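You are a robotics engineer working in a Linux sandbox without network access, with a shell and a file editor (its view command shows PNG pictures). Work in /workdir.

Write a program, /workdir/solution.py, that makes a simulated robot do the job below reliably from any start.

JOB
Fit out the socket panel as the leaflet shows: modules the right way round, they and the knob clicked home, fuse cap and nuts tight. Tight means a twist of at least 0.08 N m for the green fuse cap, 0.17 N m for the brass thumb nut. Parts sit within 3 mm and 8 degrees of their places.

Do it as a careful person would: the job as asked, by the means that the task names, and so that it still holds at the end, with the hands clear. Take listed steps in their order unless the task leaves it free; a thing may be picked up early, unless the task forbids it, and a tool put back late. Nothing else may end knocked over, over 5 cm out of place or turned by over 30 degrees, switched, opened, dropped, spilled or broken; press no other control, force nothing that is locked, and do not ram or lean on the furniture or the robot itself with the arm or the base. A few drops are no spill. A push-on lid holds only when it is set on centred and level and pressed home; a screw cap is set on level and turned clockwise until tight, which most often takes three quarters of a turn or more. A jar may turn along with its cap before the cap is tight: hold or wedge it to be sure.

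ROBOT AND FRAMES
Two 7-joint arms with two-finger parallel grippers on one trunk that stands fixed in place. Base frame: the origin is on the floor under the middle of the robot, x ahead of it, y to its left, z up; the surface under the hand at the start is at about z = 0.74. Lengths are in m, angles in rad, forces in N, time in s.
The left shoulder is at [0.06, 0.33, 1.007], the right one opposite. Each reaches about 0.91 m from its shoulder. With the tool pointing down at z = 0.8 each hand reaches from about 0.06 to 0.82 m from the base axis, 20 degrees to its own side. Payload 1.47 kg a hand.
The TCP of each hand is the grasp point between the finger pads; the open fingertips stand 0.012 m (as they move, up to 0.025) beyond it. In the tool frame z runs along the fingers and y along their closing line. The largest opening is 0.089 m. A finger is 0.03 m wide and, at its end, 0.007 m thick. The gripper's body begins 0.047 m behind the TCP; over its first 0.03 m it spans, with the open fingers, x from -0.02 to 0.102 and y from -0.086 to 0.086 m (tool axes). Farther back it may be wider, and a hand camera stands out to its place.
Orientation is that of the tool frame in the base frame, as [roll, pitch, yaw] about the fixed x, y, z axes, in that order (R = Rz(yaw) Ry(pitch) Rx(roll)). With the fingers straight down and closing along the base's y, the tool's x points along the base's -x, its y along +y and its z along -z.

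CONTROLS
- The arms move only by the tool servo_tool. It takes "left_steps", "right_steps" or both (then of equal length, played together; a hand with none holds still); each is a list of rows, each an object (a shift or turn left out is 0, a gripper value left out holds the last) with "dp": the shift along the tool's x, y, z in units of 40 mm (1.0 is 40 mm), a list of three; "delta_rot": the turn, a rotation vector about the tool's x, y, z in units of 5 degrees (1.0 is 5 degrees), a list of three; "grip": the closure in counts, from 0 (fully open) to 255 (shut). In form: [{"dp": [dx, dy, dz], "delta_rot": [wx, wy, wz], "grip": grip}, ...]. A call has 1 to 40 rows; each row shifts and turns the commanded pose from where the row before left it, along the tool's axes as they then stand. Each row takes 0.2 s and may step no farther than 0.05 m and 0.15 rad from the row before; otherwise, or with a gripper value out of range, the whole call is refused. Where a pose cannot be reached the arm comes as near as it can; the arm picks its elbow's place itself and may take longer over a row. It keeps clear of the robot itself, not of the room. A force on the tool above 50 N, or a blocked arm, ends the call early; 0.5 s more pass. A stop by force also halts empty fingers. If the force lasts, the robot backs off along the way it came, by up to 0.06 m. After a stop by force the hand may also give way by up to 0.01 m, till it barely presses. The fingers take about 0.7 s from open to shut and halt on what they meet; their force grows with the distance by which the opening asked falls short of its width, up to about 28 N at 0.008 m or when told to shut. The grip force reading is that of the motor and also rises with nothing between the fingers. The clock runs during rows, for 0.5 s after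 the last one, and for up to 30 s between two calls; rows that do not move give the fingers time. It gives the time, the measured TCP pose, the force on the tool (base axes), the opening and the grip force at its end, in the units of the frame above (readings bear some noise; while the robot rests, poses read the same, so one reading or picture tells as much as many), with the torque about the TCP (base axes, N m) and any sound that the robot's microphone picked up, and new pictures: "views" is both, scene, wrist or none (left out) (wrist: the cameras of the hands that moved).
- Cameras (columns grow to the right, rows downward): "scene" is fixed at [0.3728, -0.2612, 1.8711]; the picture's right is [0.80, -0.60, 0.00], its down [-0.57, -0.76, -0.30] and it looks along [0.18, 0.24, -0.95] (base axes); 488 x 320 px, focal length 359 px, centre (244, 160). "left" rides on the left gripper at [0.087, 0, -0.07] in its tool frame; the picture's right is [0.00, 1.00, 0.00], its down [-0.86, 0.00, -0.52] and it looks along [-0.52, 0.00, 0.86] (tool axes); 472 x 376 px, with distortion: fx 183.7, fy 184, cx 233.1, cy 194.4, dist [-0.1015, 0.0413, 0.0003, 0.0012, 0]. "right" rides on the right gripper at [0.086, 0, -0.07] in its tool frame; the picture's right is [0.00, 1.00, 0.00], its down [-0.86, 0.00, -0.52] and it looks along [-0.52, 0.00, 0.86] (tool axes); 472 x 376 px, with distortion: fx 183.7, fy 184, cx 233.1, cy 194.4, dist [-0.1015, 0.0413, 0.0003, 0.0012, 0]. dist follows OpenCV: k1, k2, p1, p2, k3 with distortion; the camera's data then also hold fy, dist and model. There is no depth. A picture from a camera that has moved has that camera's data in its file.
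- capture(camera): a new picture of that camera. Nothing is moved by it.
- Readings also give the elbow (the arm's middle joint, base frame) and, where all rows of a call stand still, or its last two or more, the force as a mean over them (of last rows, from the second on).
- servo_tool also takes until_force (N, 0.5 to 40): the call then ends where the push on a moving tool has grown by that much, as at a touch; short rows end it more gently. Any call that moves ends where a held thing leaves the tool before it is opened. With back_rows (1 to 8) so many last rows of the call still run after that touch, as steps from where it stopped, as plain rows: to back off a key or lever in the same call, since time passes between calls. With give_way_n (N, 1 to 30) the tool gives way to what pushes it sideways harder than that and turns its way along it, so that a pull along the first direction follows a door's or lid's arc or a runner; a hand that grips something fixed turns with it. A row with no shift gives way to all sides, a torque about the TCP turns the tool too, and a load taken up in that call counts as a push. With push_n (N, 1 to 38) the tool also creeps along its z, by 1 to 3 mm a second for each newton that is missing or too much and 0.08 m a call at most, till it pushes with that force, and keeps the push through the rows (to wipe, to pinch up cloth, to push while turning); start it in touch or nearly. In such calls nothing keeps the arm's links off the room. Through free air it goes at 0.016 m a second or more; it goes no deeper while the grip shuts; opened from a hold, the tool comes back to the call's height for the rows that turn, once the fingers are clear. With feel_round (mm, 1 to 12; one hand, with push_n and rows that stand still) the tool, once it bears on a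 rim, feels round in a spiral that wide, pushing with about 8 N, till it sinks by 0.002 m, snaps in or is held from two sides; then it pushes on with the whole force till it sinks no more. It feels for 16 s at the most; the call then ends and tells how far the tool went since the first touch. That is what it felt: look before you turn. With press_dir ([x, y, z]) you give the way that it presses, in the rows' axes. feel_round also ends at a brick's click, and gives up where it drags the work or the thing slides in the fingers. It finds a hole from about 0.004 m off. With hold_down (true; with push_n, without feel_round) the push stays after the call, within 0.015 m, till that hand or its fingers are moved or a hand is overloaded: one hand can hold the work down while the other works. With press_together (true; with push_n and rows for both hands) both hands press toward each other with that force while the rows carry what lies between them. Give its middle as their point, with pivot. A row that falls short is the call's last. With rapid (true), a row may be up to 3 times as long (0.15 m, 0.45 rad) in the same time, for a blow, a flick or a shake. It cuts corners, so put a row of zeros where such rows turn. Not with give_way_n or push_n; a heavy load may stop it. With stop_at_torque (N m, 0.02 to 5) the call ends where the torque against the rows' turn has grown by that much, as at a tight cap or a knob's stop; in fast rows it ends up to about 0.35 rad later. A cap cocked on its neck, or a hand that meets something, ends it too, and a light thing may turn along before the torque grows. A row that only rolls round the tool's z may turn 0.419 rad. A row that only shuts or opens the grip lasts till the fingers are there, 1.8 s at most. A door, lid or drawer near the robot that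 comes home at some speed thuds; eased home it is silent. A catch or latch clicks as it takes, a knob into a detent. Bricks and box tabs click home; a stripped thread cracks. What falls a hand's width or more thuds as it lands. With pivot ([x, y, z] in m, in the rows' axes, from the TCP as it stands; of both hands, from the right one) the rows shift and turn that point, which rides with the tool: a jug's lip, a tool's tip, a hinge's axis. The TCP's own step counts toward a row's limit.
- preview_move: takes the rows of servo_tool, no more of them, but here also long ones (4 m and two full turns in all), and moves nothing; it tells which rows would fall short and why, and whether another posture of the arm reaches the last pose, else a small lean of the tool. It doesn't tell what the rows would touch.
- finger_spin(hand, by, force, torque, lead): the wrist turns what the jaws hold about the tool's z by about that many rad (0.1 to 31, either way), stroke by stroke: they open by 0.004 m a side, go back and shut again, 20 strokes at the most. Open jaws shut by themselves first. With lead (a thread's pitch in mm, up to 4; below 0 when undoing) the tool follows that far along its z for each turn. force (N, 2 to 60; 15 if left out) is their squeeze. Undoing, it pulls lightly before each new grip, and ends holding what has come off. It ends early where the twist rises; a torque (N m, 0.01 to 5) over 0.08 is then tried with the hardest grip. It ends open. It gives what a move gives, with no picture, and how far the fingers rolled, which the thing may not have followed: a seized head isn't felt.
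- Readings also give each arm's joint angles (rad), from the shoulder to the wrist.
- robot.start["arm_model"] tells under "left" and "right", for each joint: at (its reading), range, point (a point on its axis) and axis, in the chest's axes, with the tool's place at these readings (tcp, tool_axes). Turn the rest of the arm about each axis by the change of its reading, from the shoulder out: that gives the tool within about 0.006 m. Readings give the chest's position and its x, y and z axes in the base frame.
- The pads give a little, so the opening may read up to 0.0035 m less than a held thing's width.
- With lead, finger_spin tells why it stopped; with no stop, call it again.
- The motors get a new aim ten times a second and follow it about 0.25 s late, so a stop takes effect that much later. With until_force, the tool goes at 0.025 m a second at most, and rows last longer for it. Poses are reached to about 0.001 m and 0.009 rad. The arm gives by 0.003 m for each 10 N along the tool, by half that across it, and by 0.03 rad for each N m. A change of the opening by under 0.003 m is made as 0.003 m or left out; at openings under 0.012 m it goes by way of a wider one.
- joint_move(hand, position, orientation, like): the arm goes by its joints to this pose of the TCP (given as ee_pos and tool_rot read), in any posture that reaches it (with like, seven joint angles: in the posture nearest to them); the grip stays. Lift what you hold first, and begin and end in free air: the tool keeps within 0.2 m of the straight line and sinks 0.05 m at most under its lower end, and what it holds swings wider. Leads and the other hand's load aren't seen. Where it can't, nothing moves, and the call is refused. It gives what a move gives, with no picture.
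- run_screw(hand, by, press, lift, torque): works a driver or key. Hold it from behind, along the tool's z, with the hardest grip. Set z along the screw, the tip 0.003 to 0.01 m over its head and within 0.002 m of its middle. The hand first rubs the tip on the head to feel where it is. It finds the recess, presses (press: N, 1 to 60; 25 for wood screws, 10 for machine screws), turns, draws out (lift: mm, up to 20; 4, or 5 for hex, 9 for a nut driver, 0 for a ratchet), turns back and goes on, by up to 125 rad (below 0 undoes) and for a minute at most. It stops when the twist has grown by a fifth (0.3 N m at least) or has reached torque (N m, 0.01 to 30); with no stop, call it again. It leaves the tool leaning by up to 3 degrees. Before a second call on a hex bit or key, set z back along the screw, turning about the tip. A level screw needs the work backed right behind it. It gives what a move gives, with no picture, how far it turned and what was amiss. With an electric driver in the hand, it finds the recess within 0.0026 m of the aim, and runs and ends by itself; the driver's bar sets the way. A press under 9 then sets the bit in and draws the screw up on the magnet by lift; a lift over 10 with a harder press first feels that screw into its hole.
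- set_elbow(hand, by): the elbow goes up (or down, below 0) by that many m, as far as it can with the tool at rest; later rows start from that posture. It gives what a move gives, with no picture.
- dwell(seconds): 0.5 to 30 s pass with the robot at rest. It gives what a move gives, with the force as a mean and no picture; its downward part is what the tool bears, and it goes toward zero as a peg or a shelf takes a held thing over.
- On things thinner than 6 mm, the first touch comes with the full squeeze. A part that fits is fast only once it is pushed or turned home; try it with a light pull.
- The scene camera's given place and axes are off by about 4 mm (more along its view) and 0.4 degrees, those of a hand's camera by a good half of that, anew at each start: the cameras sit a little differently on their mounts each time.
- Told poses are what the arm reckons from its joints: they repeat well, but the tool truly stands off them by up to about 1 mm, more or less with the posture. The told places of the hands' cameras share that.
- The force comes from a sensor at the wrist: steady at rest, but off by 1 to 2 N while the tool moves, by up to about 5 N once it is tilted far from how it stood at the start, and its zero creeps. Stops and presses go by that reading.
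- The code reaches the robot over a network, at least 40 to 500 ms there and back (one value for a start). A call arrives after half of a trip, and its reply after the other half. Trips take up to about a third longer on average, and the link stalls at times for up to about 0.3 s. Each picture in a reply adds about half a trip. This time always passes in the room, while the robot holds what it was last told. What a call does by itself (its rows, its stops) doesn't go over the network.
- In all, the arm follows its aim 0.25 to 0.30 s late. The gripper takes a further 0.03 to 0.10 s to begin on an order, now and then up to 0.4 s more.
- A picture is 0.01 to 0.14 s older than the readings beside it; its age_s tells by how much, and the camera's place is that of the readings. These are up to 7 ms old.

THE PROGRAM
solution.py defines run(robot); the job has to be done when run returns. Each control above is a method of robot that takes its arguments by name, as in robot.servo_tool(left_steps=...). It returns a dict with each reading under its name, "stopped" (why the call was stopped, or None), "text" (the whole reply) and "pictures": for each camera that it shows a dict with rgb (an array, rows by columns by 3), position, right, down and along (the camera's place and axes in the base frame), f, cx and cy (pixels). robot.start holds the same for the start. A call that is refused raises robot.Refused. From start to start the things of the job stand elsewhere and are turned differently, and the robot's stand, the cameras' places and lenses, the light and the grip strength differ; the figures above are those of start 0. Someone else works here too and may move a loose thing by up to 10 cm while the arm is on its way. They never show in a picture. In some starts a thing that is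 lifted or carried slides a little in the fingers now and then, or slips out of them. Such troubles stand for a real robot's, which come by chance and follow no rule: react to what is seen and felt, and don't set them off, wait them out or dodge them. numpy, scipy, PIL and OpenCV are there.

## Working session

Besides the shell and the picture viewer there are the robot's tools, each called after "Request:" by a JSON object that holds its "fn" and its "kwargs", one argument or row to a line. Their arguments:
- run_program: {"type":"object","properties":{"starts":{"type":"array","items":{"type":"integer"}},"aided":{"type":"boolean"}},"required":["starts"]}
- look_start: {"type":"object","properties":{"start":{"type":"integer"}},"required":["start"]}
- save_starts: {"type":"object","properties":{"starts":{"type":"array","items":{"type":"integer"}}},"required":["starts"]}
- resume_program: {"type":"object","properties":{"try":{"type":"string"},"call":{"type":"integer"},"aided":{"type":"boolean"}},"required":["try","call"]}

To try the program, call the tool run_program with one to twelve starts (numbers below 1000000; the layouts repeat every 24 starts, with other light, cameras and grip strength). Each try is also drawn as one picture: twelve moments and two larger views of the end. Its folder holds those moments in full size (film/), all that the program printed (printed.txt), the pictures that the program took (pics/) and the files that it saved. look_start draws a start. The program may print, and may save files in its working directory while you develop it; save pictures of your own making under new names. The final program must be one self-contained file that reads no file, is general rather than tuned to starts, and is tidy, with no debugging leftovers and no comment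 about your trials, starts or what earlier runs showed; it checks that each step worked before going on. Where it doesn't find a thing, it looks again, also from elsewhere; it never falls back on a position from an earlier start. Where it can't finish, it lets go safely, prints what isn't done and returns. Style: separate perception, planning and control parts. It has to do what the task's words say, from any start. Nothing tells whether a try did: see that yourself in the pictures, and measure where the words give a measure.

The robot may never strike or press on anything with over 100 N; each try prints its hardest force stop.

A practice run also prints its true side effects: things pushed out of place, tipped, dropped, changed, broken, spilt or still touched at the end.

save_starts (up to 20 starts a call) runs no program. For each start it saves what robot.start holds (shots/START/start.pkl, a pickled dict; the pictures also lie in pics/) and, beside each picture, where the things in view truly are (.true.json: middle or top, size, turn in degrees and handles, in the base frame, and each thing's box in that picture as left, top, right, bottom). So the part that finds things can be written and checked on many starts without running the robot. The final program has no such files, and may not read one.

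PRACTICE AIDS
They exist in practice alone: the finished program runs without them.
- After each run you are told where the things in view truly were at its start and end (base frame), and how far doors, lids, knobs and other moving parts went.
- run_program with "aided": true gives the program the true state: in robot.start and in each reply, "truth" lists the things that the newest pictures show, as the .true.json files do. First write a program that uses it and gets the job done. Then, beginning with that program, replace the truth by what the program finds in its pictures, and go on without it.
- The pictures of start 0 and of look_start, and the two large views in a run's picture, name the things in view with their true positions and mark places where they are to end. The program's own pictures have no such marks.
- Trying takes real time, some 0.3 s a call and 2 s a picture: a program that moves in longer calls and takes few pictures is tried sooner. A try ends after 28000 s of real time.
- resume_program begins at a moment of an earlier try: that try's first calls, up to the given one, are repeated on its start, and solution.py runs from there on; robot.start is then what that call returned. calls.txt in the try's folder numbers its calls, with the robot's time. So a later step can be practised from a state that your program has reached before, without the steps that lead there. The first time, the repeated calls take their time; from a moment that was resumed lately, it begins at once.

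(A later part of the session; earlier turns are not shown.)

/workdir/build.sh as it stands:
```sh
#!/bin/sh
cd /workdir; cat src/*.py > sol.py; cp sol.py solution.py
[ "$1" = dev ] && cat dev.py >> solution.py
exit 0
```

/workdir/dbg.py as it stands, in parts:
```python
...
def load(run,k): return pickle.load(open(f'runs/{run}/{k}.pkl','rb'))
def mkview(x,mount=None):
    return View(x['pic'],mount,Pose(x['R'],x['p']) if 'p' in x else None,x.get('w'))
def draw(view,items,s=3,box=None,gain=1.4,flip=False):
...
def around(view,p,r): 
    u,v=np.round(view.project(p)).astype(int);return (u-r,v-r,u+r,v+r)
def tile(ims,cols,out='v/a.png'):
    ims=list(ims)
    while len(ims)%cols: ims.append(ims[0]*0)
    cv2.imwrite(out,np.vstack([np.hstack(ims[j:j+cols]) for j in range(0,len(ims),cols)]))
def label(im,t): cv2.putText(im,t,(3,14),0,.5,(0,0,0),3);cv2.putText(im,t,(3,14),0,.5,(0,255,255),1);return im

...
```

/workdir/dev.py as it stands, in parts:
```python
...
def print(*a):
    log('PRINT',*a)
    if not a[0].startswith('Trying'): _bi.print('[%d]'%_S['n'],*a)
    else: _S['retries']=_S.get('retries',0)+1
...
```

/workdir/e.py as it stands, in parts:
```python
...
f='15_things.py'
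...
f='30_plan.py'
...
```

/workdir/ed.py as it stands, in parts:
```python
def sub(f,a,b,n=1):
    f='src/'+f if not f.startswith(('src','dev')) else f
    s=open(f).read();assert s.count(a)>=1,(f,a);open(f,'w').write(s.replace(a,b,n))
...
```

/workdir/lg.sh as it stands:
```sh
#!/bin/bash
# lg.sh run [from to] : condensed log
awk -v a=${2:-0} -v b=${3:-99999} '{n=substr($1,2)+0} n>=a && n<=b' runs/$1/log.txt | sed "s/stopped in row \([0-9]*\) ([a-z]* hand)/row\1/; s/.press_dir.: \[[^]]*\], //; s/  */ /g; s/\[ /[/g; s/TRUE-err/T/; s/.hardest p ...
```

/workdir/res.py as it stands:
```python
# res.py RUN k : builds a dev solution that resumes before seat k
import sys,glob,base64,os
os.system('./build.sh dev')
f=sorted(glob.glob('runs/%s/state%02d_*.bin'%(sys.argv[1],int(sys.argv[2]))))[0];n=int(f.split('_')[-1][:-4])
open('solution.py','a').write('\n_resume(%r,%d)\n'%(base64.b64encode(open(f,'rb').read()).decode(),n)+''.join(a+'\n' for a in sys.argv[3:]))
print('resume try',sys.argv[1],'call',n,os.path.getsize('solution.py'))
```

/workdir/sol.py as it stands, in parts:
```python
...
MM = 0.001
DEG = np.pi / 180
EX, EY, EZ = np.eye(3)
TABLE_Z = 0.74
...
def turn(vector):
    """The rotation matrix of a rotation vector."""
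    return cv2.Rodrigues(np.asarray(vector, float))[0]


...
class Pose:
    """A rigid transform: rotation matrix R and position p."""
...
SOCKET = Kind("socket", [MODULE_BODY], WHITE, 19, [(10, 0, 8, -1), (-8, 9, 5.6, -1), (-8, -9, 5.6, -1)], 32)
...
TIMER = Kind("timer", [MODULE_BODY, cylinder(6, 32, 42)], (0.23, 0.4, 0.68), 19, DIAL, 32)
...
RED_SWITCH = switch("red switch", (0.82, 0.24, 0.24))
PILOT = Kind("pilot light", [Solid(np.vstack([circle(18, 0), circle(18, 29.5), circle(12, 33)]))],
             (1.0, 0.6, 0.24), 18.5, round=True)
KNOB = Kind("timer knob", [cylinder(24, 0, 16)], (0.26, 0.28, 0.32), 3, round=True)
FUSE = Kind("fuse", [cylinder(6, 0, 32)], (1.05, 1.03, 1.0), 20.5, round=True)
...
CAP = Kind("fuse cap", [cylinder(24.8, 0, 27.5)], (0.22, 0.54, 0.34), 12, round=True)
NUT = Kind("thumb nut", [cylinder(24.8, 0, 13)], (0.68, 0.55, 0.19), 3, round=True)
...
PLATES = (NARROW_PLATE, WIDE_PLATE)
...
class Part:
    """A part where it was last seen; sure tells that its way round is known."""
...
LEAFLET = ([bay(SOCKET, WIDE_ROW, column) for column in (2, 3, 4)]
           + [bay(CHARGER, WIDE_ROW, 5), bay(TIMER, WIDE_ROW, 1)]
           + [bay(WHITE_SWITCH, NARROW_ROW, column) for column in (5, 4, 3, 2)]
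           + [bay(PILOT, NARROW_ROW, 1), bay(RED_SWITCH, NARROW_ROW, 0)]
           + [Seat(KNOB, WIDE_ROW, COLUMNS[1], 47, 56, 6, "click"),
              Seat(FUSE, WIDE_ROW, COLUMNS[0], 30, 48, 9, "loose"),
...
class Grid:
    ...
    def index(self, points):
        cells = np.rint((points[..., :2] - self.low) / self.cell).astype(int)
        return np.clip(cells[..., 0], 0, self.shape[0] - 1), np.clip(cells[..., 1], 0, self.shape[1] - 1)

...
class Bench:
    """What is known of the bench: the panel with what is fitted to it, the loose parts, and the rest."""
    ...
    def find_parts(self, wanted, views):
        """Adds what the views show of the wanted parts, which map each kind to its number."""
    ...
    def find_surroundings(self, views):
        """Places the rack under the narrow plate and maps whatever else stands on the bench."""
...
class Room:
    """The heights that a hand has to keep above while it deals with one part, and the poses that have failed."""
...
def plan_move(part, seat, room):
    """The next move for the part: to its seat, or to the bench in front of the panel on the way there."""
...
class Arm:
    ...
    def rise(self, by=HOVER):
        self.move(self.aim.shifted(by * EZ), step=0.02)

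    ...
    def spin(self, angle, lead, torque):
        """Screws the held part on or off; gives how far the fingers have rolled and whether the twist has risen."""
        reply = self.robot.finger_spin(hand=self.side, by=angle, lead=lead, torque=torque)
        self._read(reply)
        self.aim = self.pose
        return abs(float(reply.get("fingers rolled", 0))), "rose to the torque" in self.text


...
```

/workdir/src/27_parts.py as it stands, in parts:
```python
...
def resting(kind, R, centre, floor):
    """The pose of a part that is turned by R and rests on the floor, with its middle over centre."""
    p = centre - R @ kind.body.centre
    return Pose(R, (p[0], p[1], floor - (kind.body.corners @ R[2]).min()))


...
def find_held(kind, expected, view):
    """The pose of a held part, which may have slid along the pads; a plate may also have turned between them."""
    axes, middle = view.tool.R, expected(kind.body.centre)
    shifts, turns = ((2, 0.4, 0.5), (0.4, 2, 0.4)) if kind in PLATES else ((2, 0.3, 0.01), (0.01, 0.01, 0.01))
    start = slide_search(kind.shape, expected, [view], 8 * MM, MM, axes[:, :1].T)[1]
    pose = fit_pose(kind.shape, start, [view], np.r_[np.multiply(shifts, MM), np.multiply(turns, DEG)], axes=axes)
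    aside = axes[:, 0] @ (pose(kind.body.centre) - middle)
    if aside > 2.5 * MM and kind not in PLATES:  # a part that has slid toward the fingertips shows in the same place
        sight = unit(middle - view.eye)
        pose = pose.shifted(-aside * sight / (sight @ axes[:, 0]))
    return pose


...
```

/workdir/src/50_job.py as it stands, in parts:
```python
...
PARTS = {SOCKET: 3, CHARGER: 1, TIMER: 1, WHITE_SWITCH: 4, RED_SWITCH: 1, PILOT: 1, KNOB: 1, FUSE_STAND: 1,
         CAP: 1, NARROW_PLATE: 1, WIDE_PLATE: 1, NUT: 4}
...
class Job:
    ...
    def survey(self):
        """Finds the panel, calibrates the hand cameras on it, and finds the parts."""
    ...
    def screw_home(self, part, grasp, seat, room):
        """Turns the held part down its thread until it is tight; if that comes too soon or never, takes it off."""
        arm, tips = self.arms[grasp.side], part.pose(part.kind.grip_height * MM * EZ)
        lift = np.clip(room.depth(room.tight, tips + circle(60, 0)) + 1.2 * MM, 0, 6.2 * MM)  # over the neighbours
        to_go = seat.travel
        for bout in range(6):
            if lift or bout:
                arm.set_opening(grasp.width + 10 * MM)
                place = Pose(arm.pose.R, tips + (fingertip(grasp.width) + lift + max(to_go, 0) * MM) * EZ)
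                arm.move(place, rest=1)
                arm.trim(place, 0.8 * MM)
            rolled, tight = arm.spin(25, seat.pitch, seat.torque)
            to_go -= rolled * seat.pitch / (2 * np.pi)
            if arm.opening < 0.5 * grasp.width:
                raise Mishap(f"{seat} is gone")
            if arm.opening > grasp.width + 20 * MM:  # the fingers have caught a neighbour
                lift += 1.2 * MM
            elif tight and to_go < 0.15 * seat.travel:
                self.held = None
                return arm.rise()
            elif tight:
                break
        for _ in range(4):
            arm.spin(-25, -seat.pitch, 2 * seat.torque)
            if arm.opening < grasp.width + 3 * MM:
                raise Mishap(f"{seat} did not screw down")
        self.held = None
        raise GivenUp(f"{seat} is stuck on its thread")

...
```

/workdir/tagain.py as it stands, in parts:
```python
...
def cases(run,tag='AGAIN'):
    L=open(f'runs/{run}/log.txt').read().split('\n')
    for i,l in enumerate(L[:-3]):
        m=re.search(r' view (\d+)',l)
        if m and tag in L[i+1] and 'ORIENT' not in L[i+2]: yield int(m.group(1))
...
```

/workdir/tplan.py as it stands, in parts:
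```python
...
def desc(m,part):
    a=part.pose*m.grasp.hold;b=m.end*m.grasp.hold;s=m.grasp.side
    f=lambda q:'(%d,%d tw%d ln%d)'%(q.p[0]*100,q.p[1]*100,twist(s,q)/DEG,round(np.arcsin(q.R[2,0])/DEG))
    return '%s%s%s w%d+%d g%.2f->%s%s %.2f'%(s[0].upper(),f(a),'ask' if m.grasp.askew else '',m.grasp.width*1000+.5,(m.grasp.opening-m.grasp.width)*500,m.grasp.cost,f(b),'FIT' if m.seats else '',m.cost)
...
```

```bash
cd /workdir && ./lg.sh 015_start3 205 266 | cut -c1-200 | head -60; grep SURVEY runs/015_start3/log.txt | cut -c1-900
```

```text
205 ===== the pilot light at 86 mm in the narrow row real 321
205 PLAN left (515.8 344.1 770.4 tw85 ln30) w36/50 askew -> (401.6 -1.3 770.4 tw255 ln30) relay 10.70
209 view 32 left
209 AGAIN True 0.56/0.55 d[1.4 5.2 -0. ] r[-0.0, 0.0, -1.12] T [1. 3.7 0. ] yaw -20.0 tilt 90 foot 0.74
211 l 6 {uf: 5} p [517.9 349. 772.2] F [0.4 0.5 2.5] w50.0 
214 REFUSED joint_move it found no way there; nothing moved [34. 11. 2. 133. 52. 36. -112.]
218 view 33 left
218 HELD 0.54 tool d [-6.7 0.1 -0. ] r [0. 0. -0.] T [-0.4 1.7 -3.2] yaw 115.0 tilt 90 foot 0.769
220 l 8 {uf: 3} p [401. -6.7 772.1] F [-0.2 -0.2 0.2] w34.4 [row8: TOUCH]
226 view 34 right
226 SEARCHED pilot light [(0.56, array([402.7, -2.7, 749. ]))]
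230 view 35 left
230 AGAIN True 0.68/0.65 d[-1.9 -0.5 -0. ] r[-0.0, -0.0, -0.65] T [-1.1 -0.1 -0. ] yaw -118.0 tilt 90 foot 0.738
230 ORIENT True [-0.9 0.5 -0. ] [0.5 0.9 0. ]
230 PLAN right (392.3 1.8 770.3 tw152 ln-18) w18/32 -> (396.4 20.5 766.4 tw-75 ln72) relay 1.25
234 view 36 right
234 AGAIN True 0.62/0.80 d[1.8 0.3 -0. ] r[0.0, 0.0, 0.42] T [0.7 0.3 -0. ] yaw -118.0 tilt 90 foot 0.738
236 r 6 {uf: 5} p [393.9 2.1 770.4] F [-0.3 0.8 -0.1] w32.4 
239 REFUSED joint_move it found no way there; nothing moved [69. 56. -3. 69. -39. 114. 144.]
243 view 37 right
243 HELD 0.58 tool d [-0.3 0.3 0. ] r [0. 0. 0.] T [-0.7 -0. 0. ] yaw 91.0 tilt 0 foot 0.77
245 r 8 {uf: 3} p [396.4 20.1 767.2] F [-0.5 0.4 -0.7] w18.0 [row6: TOUCH]
247 PLAN left (401.7 -0.4 783.9 tw-45 ln0) w18/32 -> (528.3 206.1 797.9 tw-15 ln0) SEATS 0.01
251 view 38 left
251 AGAIN True 0.62/0.60 d[-0.8 0.6 -0. ] r[0.0, 0.0, 0.0] T [-1.2 0.1 0.5] yaw 91.0 tilt 0 foot 0.74
253 l 6 {uf: 5} p [401.4 -0.1 783.6] F [-0.1 0. 0.1] w32.4 
259 view 39 left
259 HELD 0.52 tool d [0.1 -0.1 0. ] r [-0. -0. 0.] T [-0.9 0.1 0.2] yaw 121.0 tilt 0 foot 0.786
259 PANEL [-0.1 -0.7 -0. ] -0.04
261 l 13 {uf: 4} p [529. 205. 812.6] F [-0.2 -0.1 -0.1] w18.0 [row5: TOUCH]
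261 OFFERED d[0.4 -0.2 15. ] r[0.09, -0.02, -0.1]
262 l 5 {push_n: 10, feel_round: 4} p [527.9 205.6 802.1] F [1.1 -0.5 0.9] w18.0 [the left went: [-0.0011, 0.0005, -0.0104], row5: SANK]
263 l 13 {push_n: 38, gw: 2} p [529.5 205. 794.9] F [-0.2 -0.3 37. ] w18.0 [heard: snap]
264 l 8 {push_n: 1, gw: 1} p [529.1 205.4 795.1] F [2.4 -0.1 1.4] w18.0 
266 ===== the red switch at 142 mm in the narrow row real 399
[30 49s] SURVEY [561.9 120.6 740. ] [(array([-0.6, -0.3,  1. ]), array([-0.1, -0.2,  0.1])), (array([1.5, 2.7, 2. ]), array([-0. , -0.1,  0.1]))] 20 [('narrow plate', '0.62', 69, 10), ('wide plate', '0.61', 77, 10), ('red switch', '0.59u', 64, 37), ('thumb nut', '0.57', 74, -21), ('thumb nut', '0.56', 77, -15), ('fuse cap', '0.55', 76, 46), ('socket', '0.54', 59, -15), ('timer knob', '0.54', 67, -35), ('white switch', '0.53', 45, 29), ('socket', '0.53', 50, -14), ('socket', '0.53', 45, -24), ('thumb nut', '0.52', 84, -13), ('white switch', '0.52', 57, 40), ('white switch', '0.51', 51, 46), ('thumb nut', '0.50', 89, -21), ('fuse stand', '0.49', 77, 36), ('timer', '0.44', 69, -14), ('white switch', '0.42', 47, 39), ('pilot light', '0.36L', 51, 34), ('charger', '0.27', 62, -24)]
```

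```bash
cd /workdir && ls runs/015_start1/state* | tr '\n' ' '; grep "=====" runs/015_start1/log.txt | tail -9; python res.py 015_start1 11 "_S['job']=None" | tail -1
```

```text
runs/015_start1/state00_30.bin runs/015_start1/state01_47.bin runs/015_start1/state02_64.bin runs/015_start1/state03_81.bin runs/015_start1/state04_98.bin runs/015_start1/state05_115.bin runs/015_start1/state06_151.bin runs/015_start1/state07_170.bin runs/015_start1/state08_189.bin runs/015_start1/state09_236.bin runs/015_start1/state10_294.bin runs/015_start1/state10_508.bin runs/015_start1/state11_526.bin runs/015_start1/state12_543.bin runs/015_start1/state13_558.bin runs/015_start1/state14_578.bin runs/015_start1/state15_612.bin runs/015_start1/state16_633.bin runs/015_start1/state17_652.bin runs/015_start1/state18_669.bin [508 842s] ===== the timer knob at 86 mm in the wide row real 686
[526 872s] ===== the fuse at 142 mm in the wide row real 716
[543 908s] ===== the fuse cap at 142 mm in the wide row real 750
[558 999s] ===== the narrow plate at 0 mm in the narrow row real 839
[578 1030s] ===== the wide plate at 0 mm in the wide row real 865
[612 1080s] ===== the thumb nut at -190 mm in the narrow row real 910
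[633 1257s] ===== the thumb nut at -190 mm in the wide row real 1081
[652 1436s] ===== the thumb nut at 190 mm in the narrow row real 1247
[669 1615s] ===== the thumb nut at 190 mm in the wide row real 1424
resume try 015_start1 call 526 149579
```

```bash
cd /workdir && python res.py 015_start1 11
```

```text
resume try 015_start1 call 526 149564
```

Request:
{"fn": "resume_program", "kwargs": {
  "try": "015_start1",
  "call": 526,
  "aided": true
}}

```text
start 1: the program ran to its end; ended at 1985 s after 257 calls; force stops 0; side effects: none; picture: runs/016_start1/film.png
truly, at the start (base frame, m): white cartridge fuse middle [0.767, 0.285, 0.76], turned 85.0 degrees; narrow cover plate middle [0.7, -0.03, 0.756], turned -90.0 degrees; wide cover plate middle [0.78, -0.03, 0.756], turned -90.0 degrees; white socket module middle [0.48, -0.328, 0.756], turned -71.0 degrees; white socket module middle [0.54, -0.409, 0.756], turned -101.0 degrees; white socket module middle [0.613, -0.317, 0.756], turned -90.0 degrees; grey charger module middle [0.544, -0.511, 0.756], turned -131.0 degrees; blue timer module middle [0.621, -0.383, 0.761], turned -109.0 degrees; white switch module middle [0.509, 0.284, 0.757], turned -66.0 degrees; white switch module middle [0.584, 0.382, 0.751], turned -106.0 degrees; white switch module middle [0.602, 0.227, 0.751], turned 45.0 degrees; white switch module middle [0.648, 0.343, 0.757], turned -74.0 degrees; red switch module middle [0.668, 0.213, 0.751], turned -172.0 degrees; amber pilot light middle [0.649, 0.037, 0.749], turned -135.0 degrees; black timer knob middle [0.621, -0.443, 0.748], turned 95.0 degrees; green fuse cap middle [0.626, 0.291, 0.754], turned -22.0 degrees
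truly, at the end (base frame, m): narrow cover plate middle [0.529, -0.03, 0.774], turned -90.0 degrees; wide cover plate middle [0.596, -0.031, 0.774], turned -90.0 degrees; white socket module middle [0.596, -0.002, 0.77], turned -90.0 degrees; white socket module middle [0.596, -0.115, 0.77], turned -90.0 degrees; white socket module middle [0.596, -0.059, 0.77], turned -90.0 degrees; grey charger module middle [0.596, -0.173, 0.77], turned -90.0 degrees; blue timer module middle [0.596, 0.055, 0.775], turned -90.0 degrees; white switch module middle [0.529, -0.115, 0.771], turned -90.0 degrees; white switch module middle [0.529, -0.002, 0.771], turned -90.0 degrees; white switch module middle [0.529, -0.172, 0.771], turned -90.0 degrees; white switch module middle [0.529, -0.058, 0.771], turned -90.0 degrees; red switch module middle [0.529, 0.113, 0.771], turned -90.0 degrees; amber pilot light middle [0.529, 0.056, 0.771], turned 143.0 degrees; black timer knob middle [0.596, 0.055, 0.796], turned 134.0 degrees; green fuse cap middle [0.596, 0.112, 0.793], turned -35.0 degrees; brass thumb nut middle [0.596, -0.22, 0.784], turned 144.0 degrees
[782] The panel is fitted out.
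done 20 calls 782 views 30 clock 1985.2 real 1670 elbow y -0.3501 retries None
```

```bash
cd /workdir && ./lg.sh 016_start1 | grep -v "view\|HELD\|PANEL\|AGAIN" | sed 's/{by: 25, //; s/the twist at the wrist rose to the torque asked for/ROSE/; s/{push_n: 10, feel_round: 4}/FEEL/; s/fingers rolled/rolled/' | cut -c1-150 | head -120
```

```text
526 ===== the red switch at 142 mm in the narrow row real 616
526 PLAN right (406.8 4.0 770.0 tw45 ln-18) w32/46 -> (376.5 -54.0 757.0 tw105 ln72) relay 6.94
531 r 9 {uf: 5} p [406.8 4.7 770.1] F [-0.4 0.9 0.4] w45.5 
538 r 6 {uf: 5} p [376.8 -53.9 766.9] F [-0.2 2.3 0.2] w34.5 [row6: TOUCH]
545 ORIENT False [0.1 -1. 0. ] [1. 0.1 0. ]
549 ORIENT False [-1. -0.2 0. ] [-0.2 1. -0. ]
551 ORIENT False [1. 0.2 -0. ] [-0.2 1. 0. ]
554 ORIENT True [1. 0.2 0. ] [-0.2 1. -0. ]
554 PLAN right (382.1 -38.8 770.0 tw9 ln-18) w32/46 -> (347.6 -18.4 766.4 tw105 ln72) relay 1.57
559 r 7 {uf: 5} p [381.7 -38.5 770.2] F [-0.3 1. 0.5] w46.0 
562 REFUSED joint_move it found no way there; nothing moved [16. 13. 1. 143. 84. 72. -155.]
567 r 6 {uf: 5} p [347.9 -18.7 774.3] F [0. 1.6 0.1] w32.0 
568 r 8 {uf: 3} p [348.1 -18.6 767.3] F [0.2 1.7 0.6] w32.0 [row6: TOUCH]
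570 PLAN left (343.1 0.2 784.1 tw-75 ln0) w32/46 -> (529.0 112.6 798.1 tw90 ln0) SEATS 0.05
572 POSTURE-DIFF [49. 6. 0. 135. 0. 39. -26.]
576 l 6 {uf: 5} p [343.3 -0.3 783.9] F [0.3 -0.2 -0.2] w46.5 
584 l 13 {uf: 4} p [529.5 111.9 813.2] F [0. -0.4 0.5] w32.0 [row6: TOUCH]
584 OFFERED d[0.6 -0.9 14.8] r[-0.11, 0.09, -0.27]
585 l 5 FEEL p [528. 112.7 803.1] F [4.5 -9.6 7. ] w32.0 [the left went: [-0.0013, 0.0009, -0.0056]]
586 l 8 {push_n: 1, gw: 1} p [529.1 111.4 803.2] F [2. -1.7 0.8] w32.0 
587 l 13 {push_n: 38, gw: 2} p [529.6 111.4 796. ] F [-0.4 0. 37. ] w32.0 [heard: snap]
588 l 8 {push_n: 1, gw: 1} p [529.5 111.5 796. ] F [2.8 -1.9 1.2] w32.0 
590 ===== the fuse at 142 mm in the wide row real 726
590 PLAN left (764.4 284.8 791.8 tw-4 ln10) w6/20 -> (592.7 113.6 817.8 tw-15 ln10) SEATS 0.06
595 l 5 {uf: 5} p [764.2 284.2 791.8] F [0.2 -0.2 0. ] w20.0 
603 l 14 {uf: 4} p [592.3 113. 824.1] F [1. -0.4 0.2] w6.5 
603 OFFERED d[0.5 -0.3 -3.3] r[-0.09, -0.0, 0.01]
608 l 13 {uf: 3} p [596.5 112.6 827. ] F [0.1 -0.4 0.6] w0.0 [row12: TOUCH]
609 ===== the fuse cap at 142 mm in the wide row real 750
609 PLAN left (626.7 291.1 777.3 tw-1 ln0) w25/39 -> (596.0 112.7 816.3 tw-15 ln-0) SEATS 0.03
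614 l 6 {uf: 5} p [627.7 290.3 777.6] F [0.4 -0.1 -0.1] w38.7 
622 l 16 {uf: 4} p [597.2 111.6 823. ] F [1. -0.6 0.4] w24.5 [row13: TOUCH]
622 OFFERED d[1.1 -0.2 6.1] r[0.03, 0.23, 0.08]
623 finge l 0 lead: 2, torque: 0.13} p [597.4 112.6 817.1] F [-0.1 -0.2 -0.2] w37.5 [rolled: 18.169, strokes: 8, stopped: ROSE]
624 ===== the narrow plate at 0 mm in the narrow row real 830
624 PLAN right (700.4 -33.1 778.5 tw90 ln8) w46/60 -> (529.2 -32.8 796.4 tw90 ln8) SEATS 0.09
630 r 3 {uf: 5} p [700.2 -31.8 778.9] F [0. 1.3 -0.4] w60.0 
638 r 15 {uf: 4} p [529.5 -32.4 796.9] F [-0.8 1.3 0.6] w46.0 [row15: TOUCH]
638 OFFERED d[0.7 0.1 0.2] r[0.12, -0.01, 0.01]
640 ===== the wide plate at 0 mm in the wide row real 854
640 PLAN right (778.1 -30.0 782.5 tw0 ln30) w13/27 -> (693.8 -30.1 782.5 tw0 ln30) relay 1.32
645 r 4 {uf: 5} p [776.8 -28.8 782.6] F [-0.2 0.9 -0.6] w27.2 
652 r 6 {uf: 5} p [694. -29.7 791.7] F [-0.1 0.9 -1.5] w13.2 
653 r 8 {uf: 3} p [694. -29.6 782.8] F [0.1 0.9 0.1] w13.2 [row7: TOUCH]
655 PLAN right (696.5 -32.2 777.1 tw90 ln8) w56/70 -> (596.2 -32.5 795.1 tw90 ln8) SEATS 0.40
660 r 3 {uf: 5} p [696.7 -32.2 777.7] F [0. 1.2 -0.6] w70.5 
672 r 23 {uf: 4} p [596.5 -32.4 795.5] F [-0.3 1.5 0. ] w56.0 [row23: TOUCH]
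672 OFFERED d[0.3 -0.4 -0.7] r[0.01, 0.04, 0.01]
674 ===== the thumb nut at -190 mm in the narrow row real 905
674 PLAN right (679.9 -292.0 768.3 tw1 ln-0) w25/39 -> (529.4 -219.9 806.3 tw15 ln-0) SEATS 0.03
680 r 4 {uf: 5} p [679.9 -292.4 768.5] F [0. 1.1 -0.3] w38.7 
688 r 11 {uf: 4} p [530. -219.1 814.9] F [-0.7 1.2 -0.9] w24.8 [row7: TOUCH]
688 OFFERED d[0.2 0.1 8.4] r[-0.2, -0.05, 0.02]
689 r 5 FEEL p [529. -219.6 811. ] F [-0.4 1.3 -0.2] w24.8 [the right went: [-0.0011, -0.0005, -0.0038], row5: SANK]
690 finge r 0 lead: 0.8, torque: 0.26} p [529.7 -219.2 808.5] F [-0.4 1.3 -0.4] w37.5 [rolled: 19.199, strokes: 7]
693 finge r 0 lead: 0.8, torque: 0.26} p [528.6 -219.3 806.3] F [-0.7 1.2 -0.6] w37.5 [rolled: 15.708, strokes: 6]
698 finge r 0 lead: 0.8, torque: 0.26} p [529. -219. 806.2] F [-0.6 1.1 -0.9] w37.5 [rolled: 2.339, strokes: 3, stopped: ROSE]
699 ===== the thumb nut at -190 mm in the wide row real 1078
699 PLAN right (747.0 -279.6 768.3 tw-1 ln-0) w25/39 -> (596.4 -219.8 806.3 tw90 ln-0) SEATS 0.07
703 r 4 {uf: 5} p [746.5 -279.4 767.6] F [-0.4 1.3 -0.6] w37.5 
711 r 10 {uf: 4} p [596.1 -219.4 811. ] F [-0.5 1.5 -0.2] w24.8 [row8: TOUCH]
711 OFFERED d[-0.1 -0.2 5.1] r[-0.23, 0.09, -0.35]
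712 r 5 FEEL p [595.8 -219.5 810.1] F [-0.5 1.1 0.1] w24.8 [the right went: [-0.0003, -0.0002, -0.0008], row5: SANK]
715 finge r 0 lead: 0.8, torque: 0.26} p [595.9 -219.7 814.6] F [-0.8 1.5 -0.3] w37.2 [rolled: 20.42, strokes: 7]
718 finge r 0 lead: 0.8, torque: 0.26} p [595.5 -219.2 813.9] F [-0.6 1.6 -0.5] w37.2 [rolled: 15.708, strokes: 6]
721 finge r 0 lead: 0.8, torque: 0.26} p [596.3 -219.7 810.8] F [-0.7 1.3 -0.8] w36.5 [rolled: 3.526, strokes: 7, stopped: ROSE]
722 ===== the thumb nut at 190 mm in the narrow row real 1283
722 PLAN right (720.2 -365.4 768.3 tw-0 ln-0) w25/39 -> (529.0 160.1 806.3 tw45 ln0) SEATS 0.99
727 r 4 {uf: 5} p [720. -365.3 767.9] F [-0.8 1.5 -0.7] w39.5 
735 r 10 {uf: 4} p [529.3 160.8 813.3] F [-0.7 1.3 -0.9] w24.5 [row7: TOUCH]
735 OFFERED d[0.1 0.1 7.1] r[-0.11, -0.02, -0.01]
736 r 5 FEEL p [529. 160.3 810.5] F [-0.9 1.9 -0.2] w24.0 [the right went: [-0.0002, -0.0009, -0.0004], row5: SANK]
737 finge r 0 lead: 0.8, torque: 0.26} p [528.2 159.9 807.7] F [-0.6 1.7 -0.3] w37.2 [rolled: 18.675, strokes: 7]
740 finge r 0 lead: 0.8, torque: 0.26} p [528. 160.5 805.9] F [-1. 1.9 -0.2] w37.5 [rolled: 15.708, strokes: 6]
743 finge r 0 lead: 0.8, torque: 0.26} p [528.4 160.9 805.9] F [-1. 1.8 -0.5] w37.5 [rolled: 3.63, strokes: 4, stopped: ROSE]
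744 ===== the thumb nut at 190 mm in the wide row real 1467
744 PLAN right (784.6 -375.4 769.0 tw1 ln10) w25/39 -> (400.2 -2.5 769.0 tw45 ln10) relay 1.08
749 r 5 {uf: 5} p [784.5 -375. 769. ] F [-1. 1.7 -0.1] w37.5 
756 r 6 {uf: 5} p [400.2 -2.1 777.2] F [-1.1 1.6 -0.3] w24.8 
757 r 8 {uf: 3} p [400.4 -1.8 768.5] F [-1. 2. 0.2] w24.8 [row7: TOUCH]
759 PLAN left (402.5 0.5 768.3 tw-45 ln-0) w25/39 -> (596.0 160.2 806.3 tw-60 ln0) SEATS 0.02
764 l 4 {uf: 5} p [403.1 -0.3 767.8] F [-0.6 -0.8 -0.8] w37.5 
772 l 11 {uf: 4} p [596.4 159.4 811.1] F [-0.3 -1. -0.8] w24.8 [row9: TOUCH]
772 OFFERED d[-0.1 -0. 5. ] r[0.12, 0.03, -0.05]
773 l 5 FEEL p [595.9 158.9 810.2] F [-0.2 -0.8 -0.4] w24.8 [the left went: [-0.0006, -0.0001, -0.0009], row5: SANK]
774 finge l 0 lead: 0.8, torque: 0.26} p [595.6 159.4 809.3] F [-0.4 -0.9 -0.9] w37.5 [rolled: 18.326, strokes: 7]
777 finge l 0 lead: 0.8, torque: 0.26} p [595. 159.8 808.8] F [-0.4 -0.9 -0.9] w37.5 [rolled: 15.708, strokes: 6]
780 finge l 0 lead: 0.8, torque: 0.26} p [595.8 159.3 806.6] F [-0.4 -0.9 -0.7] w36.5 [rolled: 3.63, strokes: 4, stopped: ROSE]
782 PRINT The panel is fitted out.
```

View /workdir/runs/016_start1/film.png

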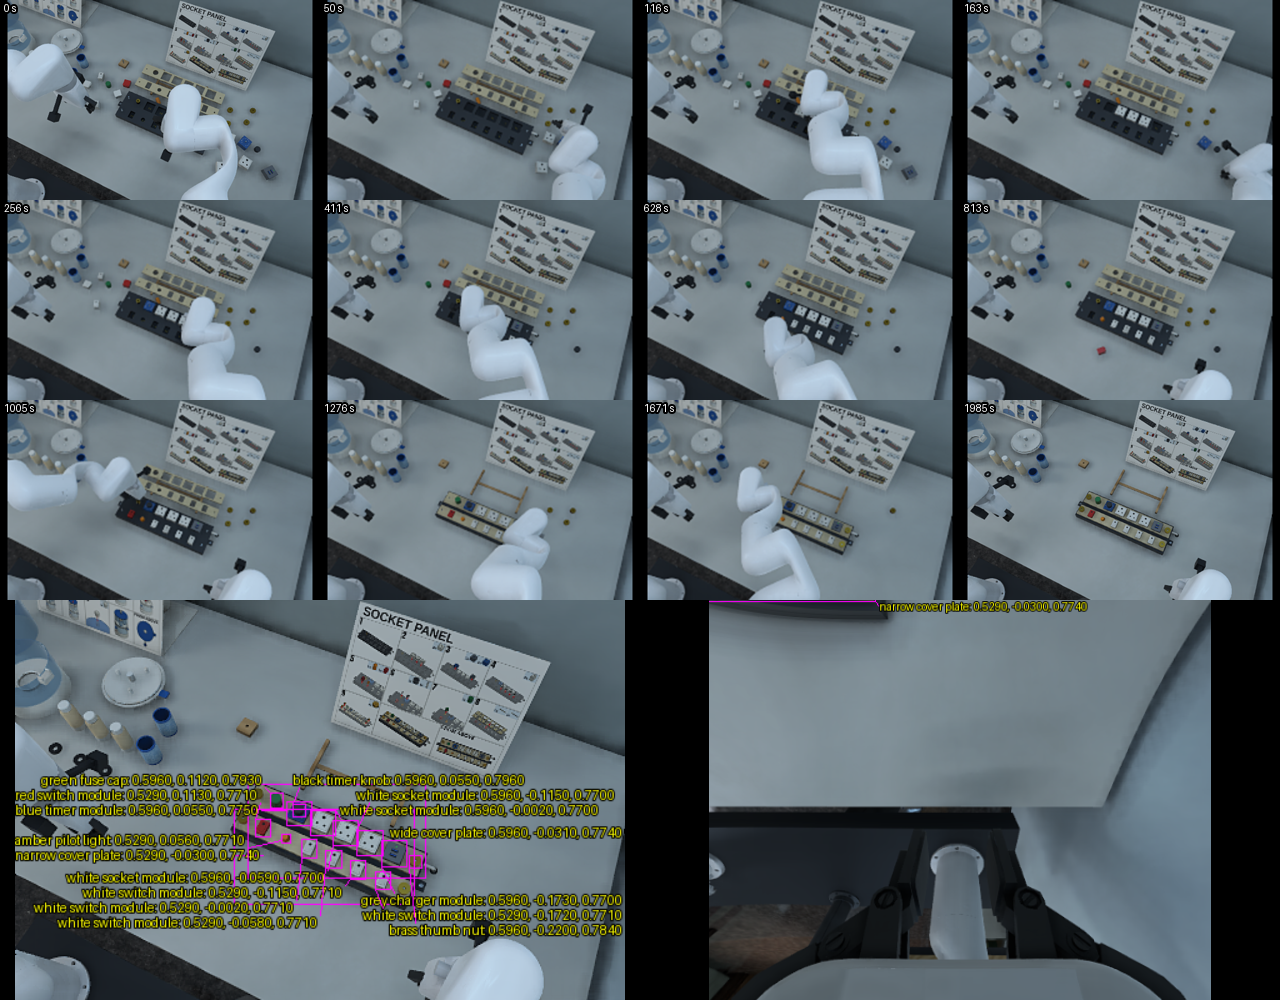

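```bash
cd /workdir && ./lg.sh 016_start1 590 609 | cut -c1-170; for r in 014_start0 015_start1 015_start2 015_start3; do echo == $r; ./lg.sh $r | awk '/===== the fuse at/{f=1} /===== the fuse cap/{f=0} f' | grep "view\|OFFERED\|feel_round\|HELD\|PRINT\|PLAN\|AGAIN\|PANEL" | sed 's/{push_n: 10, feel_round: 4}/FEEL/' | cut -c1-170; done
```

```text
590 ===== the fuse at 142 mm in the wide row real 726
590 PLAN left (764.4 284.8 791.8 tw-4 ln10) w6/20 -> (592.7 113.6 817.8 tw-15 ln10) SEATS 0.06
593 view 10 left
593 AGAIN True 0.74/0.83 d[-0.3 -0.2 -0. ] r[-0.0, 0.0, -0.29] T [0.6 -0.6 -2. ] yaw 85.0 tilt 0 foot 0.744
595 l 5 {uf: 5} p [764.2 284.2 791.8] F [0.2 -0.2 0. ] w20.0 
601 view 11 left
601 HELD 0.32 tool d [-0. -0.3 9.4] r [-0. 0. -0.] T [2.8 -0.8 -9.6] yaw 75.0 tilt 1 foot 0.804
601 PANEL [-0.1 -0.2 -0. ] 0.18
603 l 14 {uf: 4} p [592.3 113. 824.1] F [1. -0.4 0.2] w6.5 
603 OFFERED d[0.5 -0.3 -3.3] r[-0.09, -0.0, 0.01]
608 l 13 {uf: 3} p [596.5 112.6 827. ] F [0.1 -0.4 0.6] w0.0 [row12: TOUCH]
609 ===== the fuse cap at 142 mm in the wide row real 750
609 PLAN left (626.7 291.1 777.3 tw-1 ln0) w25/39 -> (596.0 112.7 816.3 tw-15 ln-0) SEATS 0.03
== 014_start0
1310 PLAN left (715.6 272.7 791.8 tw2 ln10) w6/20 -> (592.1 114.2 817.8 tw-15 ln10) SEATS 0.05
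1314 view 258 left
1314 AGAIN True 0.59/0.76 d[0.2 -0.1 0. ] r[-0.0, 0.0, -0.57] T [0.2 0.7 -2. ] yaw 122.0 tilt 0 foot 0.744
1322 view 259 left
1322 HELD 0.41 tool d [0.2 0.1 0. ] r [-0. -0. -0.] T [0.3 0.5 0.8] yaw 105.0 tilt 1 foot 0.804
1322 PANEL [0. -0.3 -0. ] 0.22
1324 OFFERED d[0.7 0.3 0.4] r[-0.07, -0.13, -0.05]
== 015_start1
526 PLAN left (764.4 284.8 791.8 tw-4 ln10) w6/20 -> (592.7 113.6 817.8 tw-15 ln10) SEATS 0.06
530 view 81 left
530 AGAIN True 0.74/0.83 d[-0.5 -0.3 -0. ] r[0.0, 0.0, 0.09] T [0.4 -0.7 -2. ] yaw 85.0 tilt 0 foot 0.744
538 view 82 left
538 HELD 0.53 tool d [2. -0.5 -0. ] r [-0. -16.6 -0. ] T [2.3 -0.6 0. ] yaw 75.0 tilt 1 foot 0.804
538 PANEL [-0.2 -0.4 -0. ] 0.26
540 OFFERED d[-0.5 -0. 17.1] r[0.19, -0.01, -0.13]
541 l 5 FEEL p [586.3 115.2 814.6] F [0.7 -0.9 0.4] w6.0 [the left went: [0.0048, -0.0005, -0.0167], row5: SANK]
== 015_start2
430 PLAN left (712.3 233.5 791.8 tw-10 ln10) w6/20 -> (593.3 64.4 817.8 tw-30 ln10) SEATS 0.05
435 view 69 left
435 AGAIN True 0.65/0.87 d[0.1 -0.4 -0. ] r[0.0, 0.0, 0.14] T [0.8 -0.5 -2. ] yaw 111.0 tilt 0 foot 0.744
443 view 70 left
443 HELD 0.56 tool d [0.6 -0.4 0. ] r [-0. -17. -0.] T [0.9 -0.4 -0.3] yaw 91.0 tilt 0 foot 0.804
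443 PANEL [-0.5 0.4 -0. ] 0.35
445 OFFERED d[-0.1 -0.2 17.7] r[-0.01, 0.05, -0.21]
446 l 5 FEEL p [585.1 72.1 827.2] F [-1.6 -4.9 5.7] w6.7 [the left went: [0.0005, 0.0037, -0.0059]]
451 view 71 left
451 HELD 0.60 tool d [2.8 0.2 -0. ] r [-0. -10.2 -0. ] T [3.2 -2.1 0.6] yaw 105.0 tilt 15 foot 0.804
451 PANEL [-0.6 0.4 -0. ] 0.30
453 OFFERED d[-0.2 0.1 16.7] r[0.24, 0.27, -0.2]
454 l 5 FEEL p [571.1 75. 821.7] F [1.1 1.4 -0.3] w6.5 [the left went: [-0.0072, 0.002, -0.0062], row5: SANK]
459 view 72 left
459 HELD 0.55 tool d [0.6 -0. 0. ] r [-0. -10.1 -0. ] T [2. -0.8 -0.5] yaw 104.0 tilt 39 foot 0.806
459 PANEL [-0.7 0.3 -0. ] 0.25
461 OFFERED d[0.2 -0. 14. ] r[-0.06, 0.02, -0.04]
462 l 5 FEEL p [571.8 76.9 802.6] F [-0.1 0.4 0.2] w6.0 [the left went: [-0.0027, 0.0021, -0.0175], row5: SANK]
== 015_start3
321 PLAN left (774.1 361.2 791.8 tw46 ln10) w6/20 -> (591.8 263.1 817.8 tw0 ln10) SEATS 0.07
324 view 47 left
324 AGAIN True 0.65/0.90 d[0.3 -0. -0. ] r[-0.0, -0.0, -0.11] T [-0.2 -0.3 -2. ] yaw 76.0 tilt 0 foot 0.744
332 view 48 left
332 HELD 0.45 tool d [0. 0. 0.] r [-0. -0. -0.] T [0.1 0. 0.3] yaw 30.0 tilt 0 foot 0.804
332 PANEL [-0.5 -0.6 -0. ] 0.28
334 OFFERED d[0.8 -0.1 0.3] r[-0.09, -0.03, -0.25]
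```

```bash
cd /workdir && cat > t3.py <<'EOF'
from dbg import *
ims=[]
for run,k in (('016_start1',11),('014_start0',259),('015_start2',70),('015_start3',48),('015_start2',71),('015_start2',72)):
    x=load(run,'v%03d'%k);v=mkview(x,x['mount']);t=[t for t in x['truth'] if 'cartridge' in t['name']][0]
    P=Pose(None,np.array(t['centre'])-16*MM*EZ);b=around(v,np.array(t['centre']),40)
    ims.append(label(draw(v,[(FUSE.shape,P)] if t['tilt']<5 and k!=48 else [],s=5,box=b,gain=170/np.percentile(v.image,85)),run+' %d'%k))
tile(ims,3)
EOF
python t3.py
```

```text
(no output)
```

View /workdir/v/a.png

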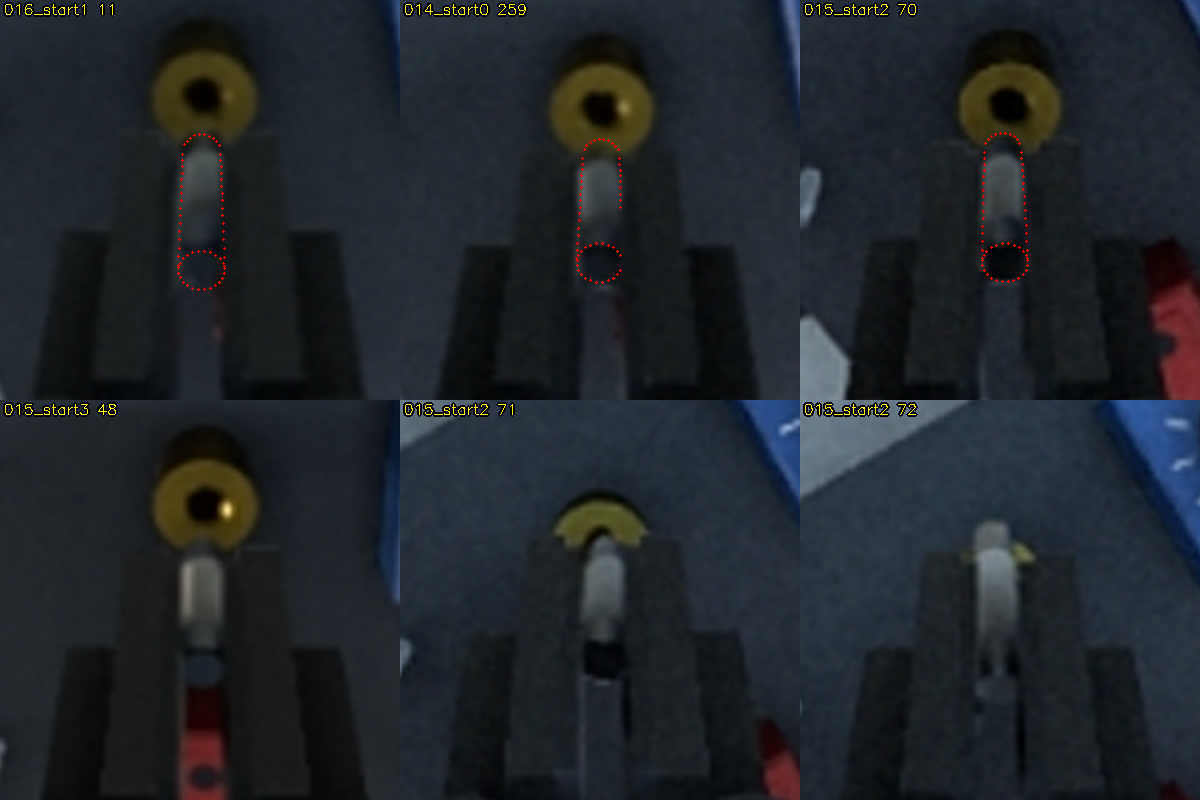

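```bash
cd /workdir && cat > tnut.py <<'EOF'
# true turn of each nut/cap (mod 360) between its offer and the end, against what the fingers rolled
from dbg import *
import sys,re,glob
for run in sys.argv[1:]:
    L=open(f'runs/{run}/log.txt').read();V=sorted(glob.glob(f'runs/{run}/v*.pkl'));T=[pickle.load(open(f,'rb'))['truth'] for f in V];ids=[int(f[-7:-4]) for f in V];out=[]
    for sec in L.split('=====')[1:]:
        R=[float(a) for a in re.findall(r'fingers rolled: (-?[\d.]+)',sec)]
        if not R: continue
        k=int(re.findall(r'view (\d+)',sec[:sec.index('fingers rolled')])[-1]);x=load(run,'v%03d'%k);nm='cap' if 'cap' in sec[:30] else 'nut'
        c=[t for t in x['truth'] if nm in t['name']]
        if not c: out.append('?');continue
        t0=min(c,key=lambda t:np.linalg.norm(t['centre']-x['p']))
        later=[t for i,tt in zip(ids,T) if i>k for t in tt if nm in t['name'] and np.linalg.norm(np.subtract(t['centre'],t0['centre'])[:2])<.005]
        if later:
            d=(t0['yaw']-later[-1]['yaw'])*DEG;n=round((sum(R)-1-d)/2/np.pi);out.append('%s %s true %.2f z%.4f'%(nm,np.round(R,1).tolist(),d+n*2*np.pi,later[-1]['centre'][2]))
        else: out.append('%s %s'%(nm,np.round(R,1).tolist()))
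    print(run,' | '.join(out))
EOF
python tnut.py 014_start0 015_start1 015_start2 015_start3 016_start1
```

```text
014_start0 cap [18.2] true 18.71 z0.7930 | nut [19.2, 15.7, 2.3] true 37.37 z0.7460 | nut [20.4, 15.7, 1.5] true 37.37 z0.7460 | nut [18.7, 15.7, 3.6] true 38.07 z0.7840 | nut [18.3, 15.7, 3.9]
015_start1 cap [18.3] true 18.78 z0.7930 | ? | ? | ? | nut [0.0]
015_start2 cap [18.5] true 18.71 z0.7930 | nut [19.0, 15.7, 8.3, 0.0] true 44.23 z0.7840 | nut [20.4, 14.8] true 31.42 z0.7840 | nut [18.8, 15.7, 3.2] true 37.70 z0.7840 | nut [0.0]
015_start3 cap [18.3] true 18.73 z0.7930 | nut [19.0, 15.7, 6.3] true 37.70 z0.7460 | nut [20.1, 15.7, 1.7] true 37.89 z0.7840 | nut [18.8, 16.2, 2.3]
016_start1 cap [18.2] true 18.85 z0.7930 | ? | ? | ? | nut [18.3, 15.7, 3.6]
```

```bash
cd /workdir && cat > e.py <<'EOF'
from ed import *
f='50_job.py'
sub(f,'for bout in range(6):','for bout in range(8):')
sub(f,'''            elif tight and to_go < 0.15 * seat.travel:
                self.held = None
                return arm.rise()
            elif tight:
                break
''','''            elif tight and rolled < 0.7:  # it has stood a second tightening
                if to_go > 0.15 * seat.travel:
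                    break
                self.held = None
                return arm.rise()
''')
f='27_parts.py'
sub(f,'''    axes, middle = view.tool.R, expected(kind.body.centre)
''','''    if kind is FUSE:  # its metal ends hardly show between the fingers
        return expected
    axes, middle = view.tool.R, expected(kind.body.centre)
''')
EOF
python e.py; ./build.sh; cat > t4.py <<'EOF'
from tplan import *
vs,P,T=survey('015_start1');b=Bench(P);b.find_parts(dict(PARTS),vs);b.find_surroundings(vs)
b.loose=[p for p in b.loose if p.kind in PLATES]
for kind in (RED_SWITCH,SOCKET,TIMER,PILOT,KNOB,CAP,NUT,FUSE):
  for name,Q in (('down',turn(np.pi*EX)),('side',turn(np.pi/2*EX))):
    if kind is FUSE and name=='down': continue
    seat=[s for s in LEAFLET if s.kind is kind][0];part=Part(kind,resting(kind,turn(.5*EZ)@Q,np.array([.42,.1,0]),TABLE_Z));b.loose.append(part);out=[]
    for k in range(5):
        m=plan_move(part,seat,Room(b,part))
        if m is None: out.append('NONE');break
        out.append(desc(m,part));part.pose=m.end
        if m.seats: break
    b.loose.remove(part);print(kind.name,name,' | '.join(out))
EOF
python t4.py
```

```text
red switch down L(42,9 tw-28 ln-18) w32+6 g0.10->(37,5 tw-63 ln72) 6.94 | L(36,2 tw-60 ln-18) w32+6 g0.16->(34,1 tw-57 ln72) 1.27 | L(34,0 tw34 ln0) w22+6 g0.01->(52,11 tw24 ln0)FIT 0.01
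red switch side L(42,9 tw-28 ln-18) w32+6 g0.13->(34,1 tw-57 ln72) 1.24 | L(34,0 tw34 ln0) w22+6 g0.01->(52,11 tw24 ln0)FIT 0.01
socket down L(42,9 tw-28 ln-18) w42+6 g0.10->(34,5 tw-60 ln72) 2.39 | L(34,3 tw-58 ln-18) w42+6 g0.17->(37,0 tw-59 ln72) 1.25 | L(37,0 tw31 ln0) w42+6 g0.01->(59,0 tw31 ln0)FIT 0.03
socket side L(42,9 tw-28 ln-18) w42+6 g0.16->(37,0 tw-59 ln72) 1.23 | L(37,0 tw31 ln0) w42+6 g0.01->(59,0 tw31 ln0)FIT 0.03
timer down L(42,9 tw-28 ln-18) w42+6 g0.10->(34,5 tw-60 ln72) 2.39 | L(34,3 tw-58 ln-18) w42+6 g0.17->(37,0 tw-59 ln72) 1.24 | L(37,0 tw31 ln0) w42+6 g0.01->(59,5 tw27 ln0)FIT 0.03
timer side L(42,9 tw-28 ln-18) w42+6 g0.16->(37,0 tw-59 ln72) 1.23 | L(37,0 tw31 ln0) w42+6 g0.01->(59,5 tw27 ln0)FIT 0.03
pilot light down L(42,9 tw1 ln-18) w18+6 g0.06->(37,5 tw-63 ln72) 9.02 | L(37,3 tw-60 ln-18) w18+6 g0.15->(34,2 tw-57 ln72) 1.25 | L(34,0 tw4 ln0) w18+6 g0.00->(52,5 tw0 ln0)FIT 0.01
pilot light side L(42,9 tw-28 ln-18) w18+6 g0.13->(34,2 tw-57 ln72) 1.23 | L(34,0 tw4 ln0) w18+6 g0.00->(52,5 tw0 ln0)FIT 0.01
timer knob down L(42,9 tw1 ln-18) w24+6 g0.07->(37,2 tw-60 ln72) 11.25 | NONE
timer knob side NONE
fuse cap down L(42,9 tw1 ln-18) w25+6 g0.07->(37,5 tw-64 ln72) 7.37 | L(36,2 tw-60 ln-18) w25+6 g0.17->(34,1 tw-57 ln72) 1.28 | L(34,0 tw4 ln0) w25+6 g0.00->(59,11 tw7 ln0)FIT 0.02
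fuse cap side L(42,8 tw-28 ln-18) w25+6 g0.13->(34,1 tw-57 ln72) 1.24 | L(34,0 tw4 ln0) w25+6 g0.00->(59,11 tw7 ln0)FIT 0.02
thumb nut down L(42,9 tw1 ln-18) w25+6 g0.07->(37,2 tw-61 ln72) 12.17 | NONE
thumb nut side NONE
fuse side R(42,9 tw-110 ln-25) w6+6 g4.76->(59,8 tw52 ln65)FIT 12.35
```

```bash
cd /workdir
./build.sh dev
```

```text
(no output)
```

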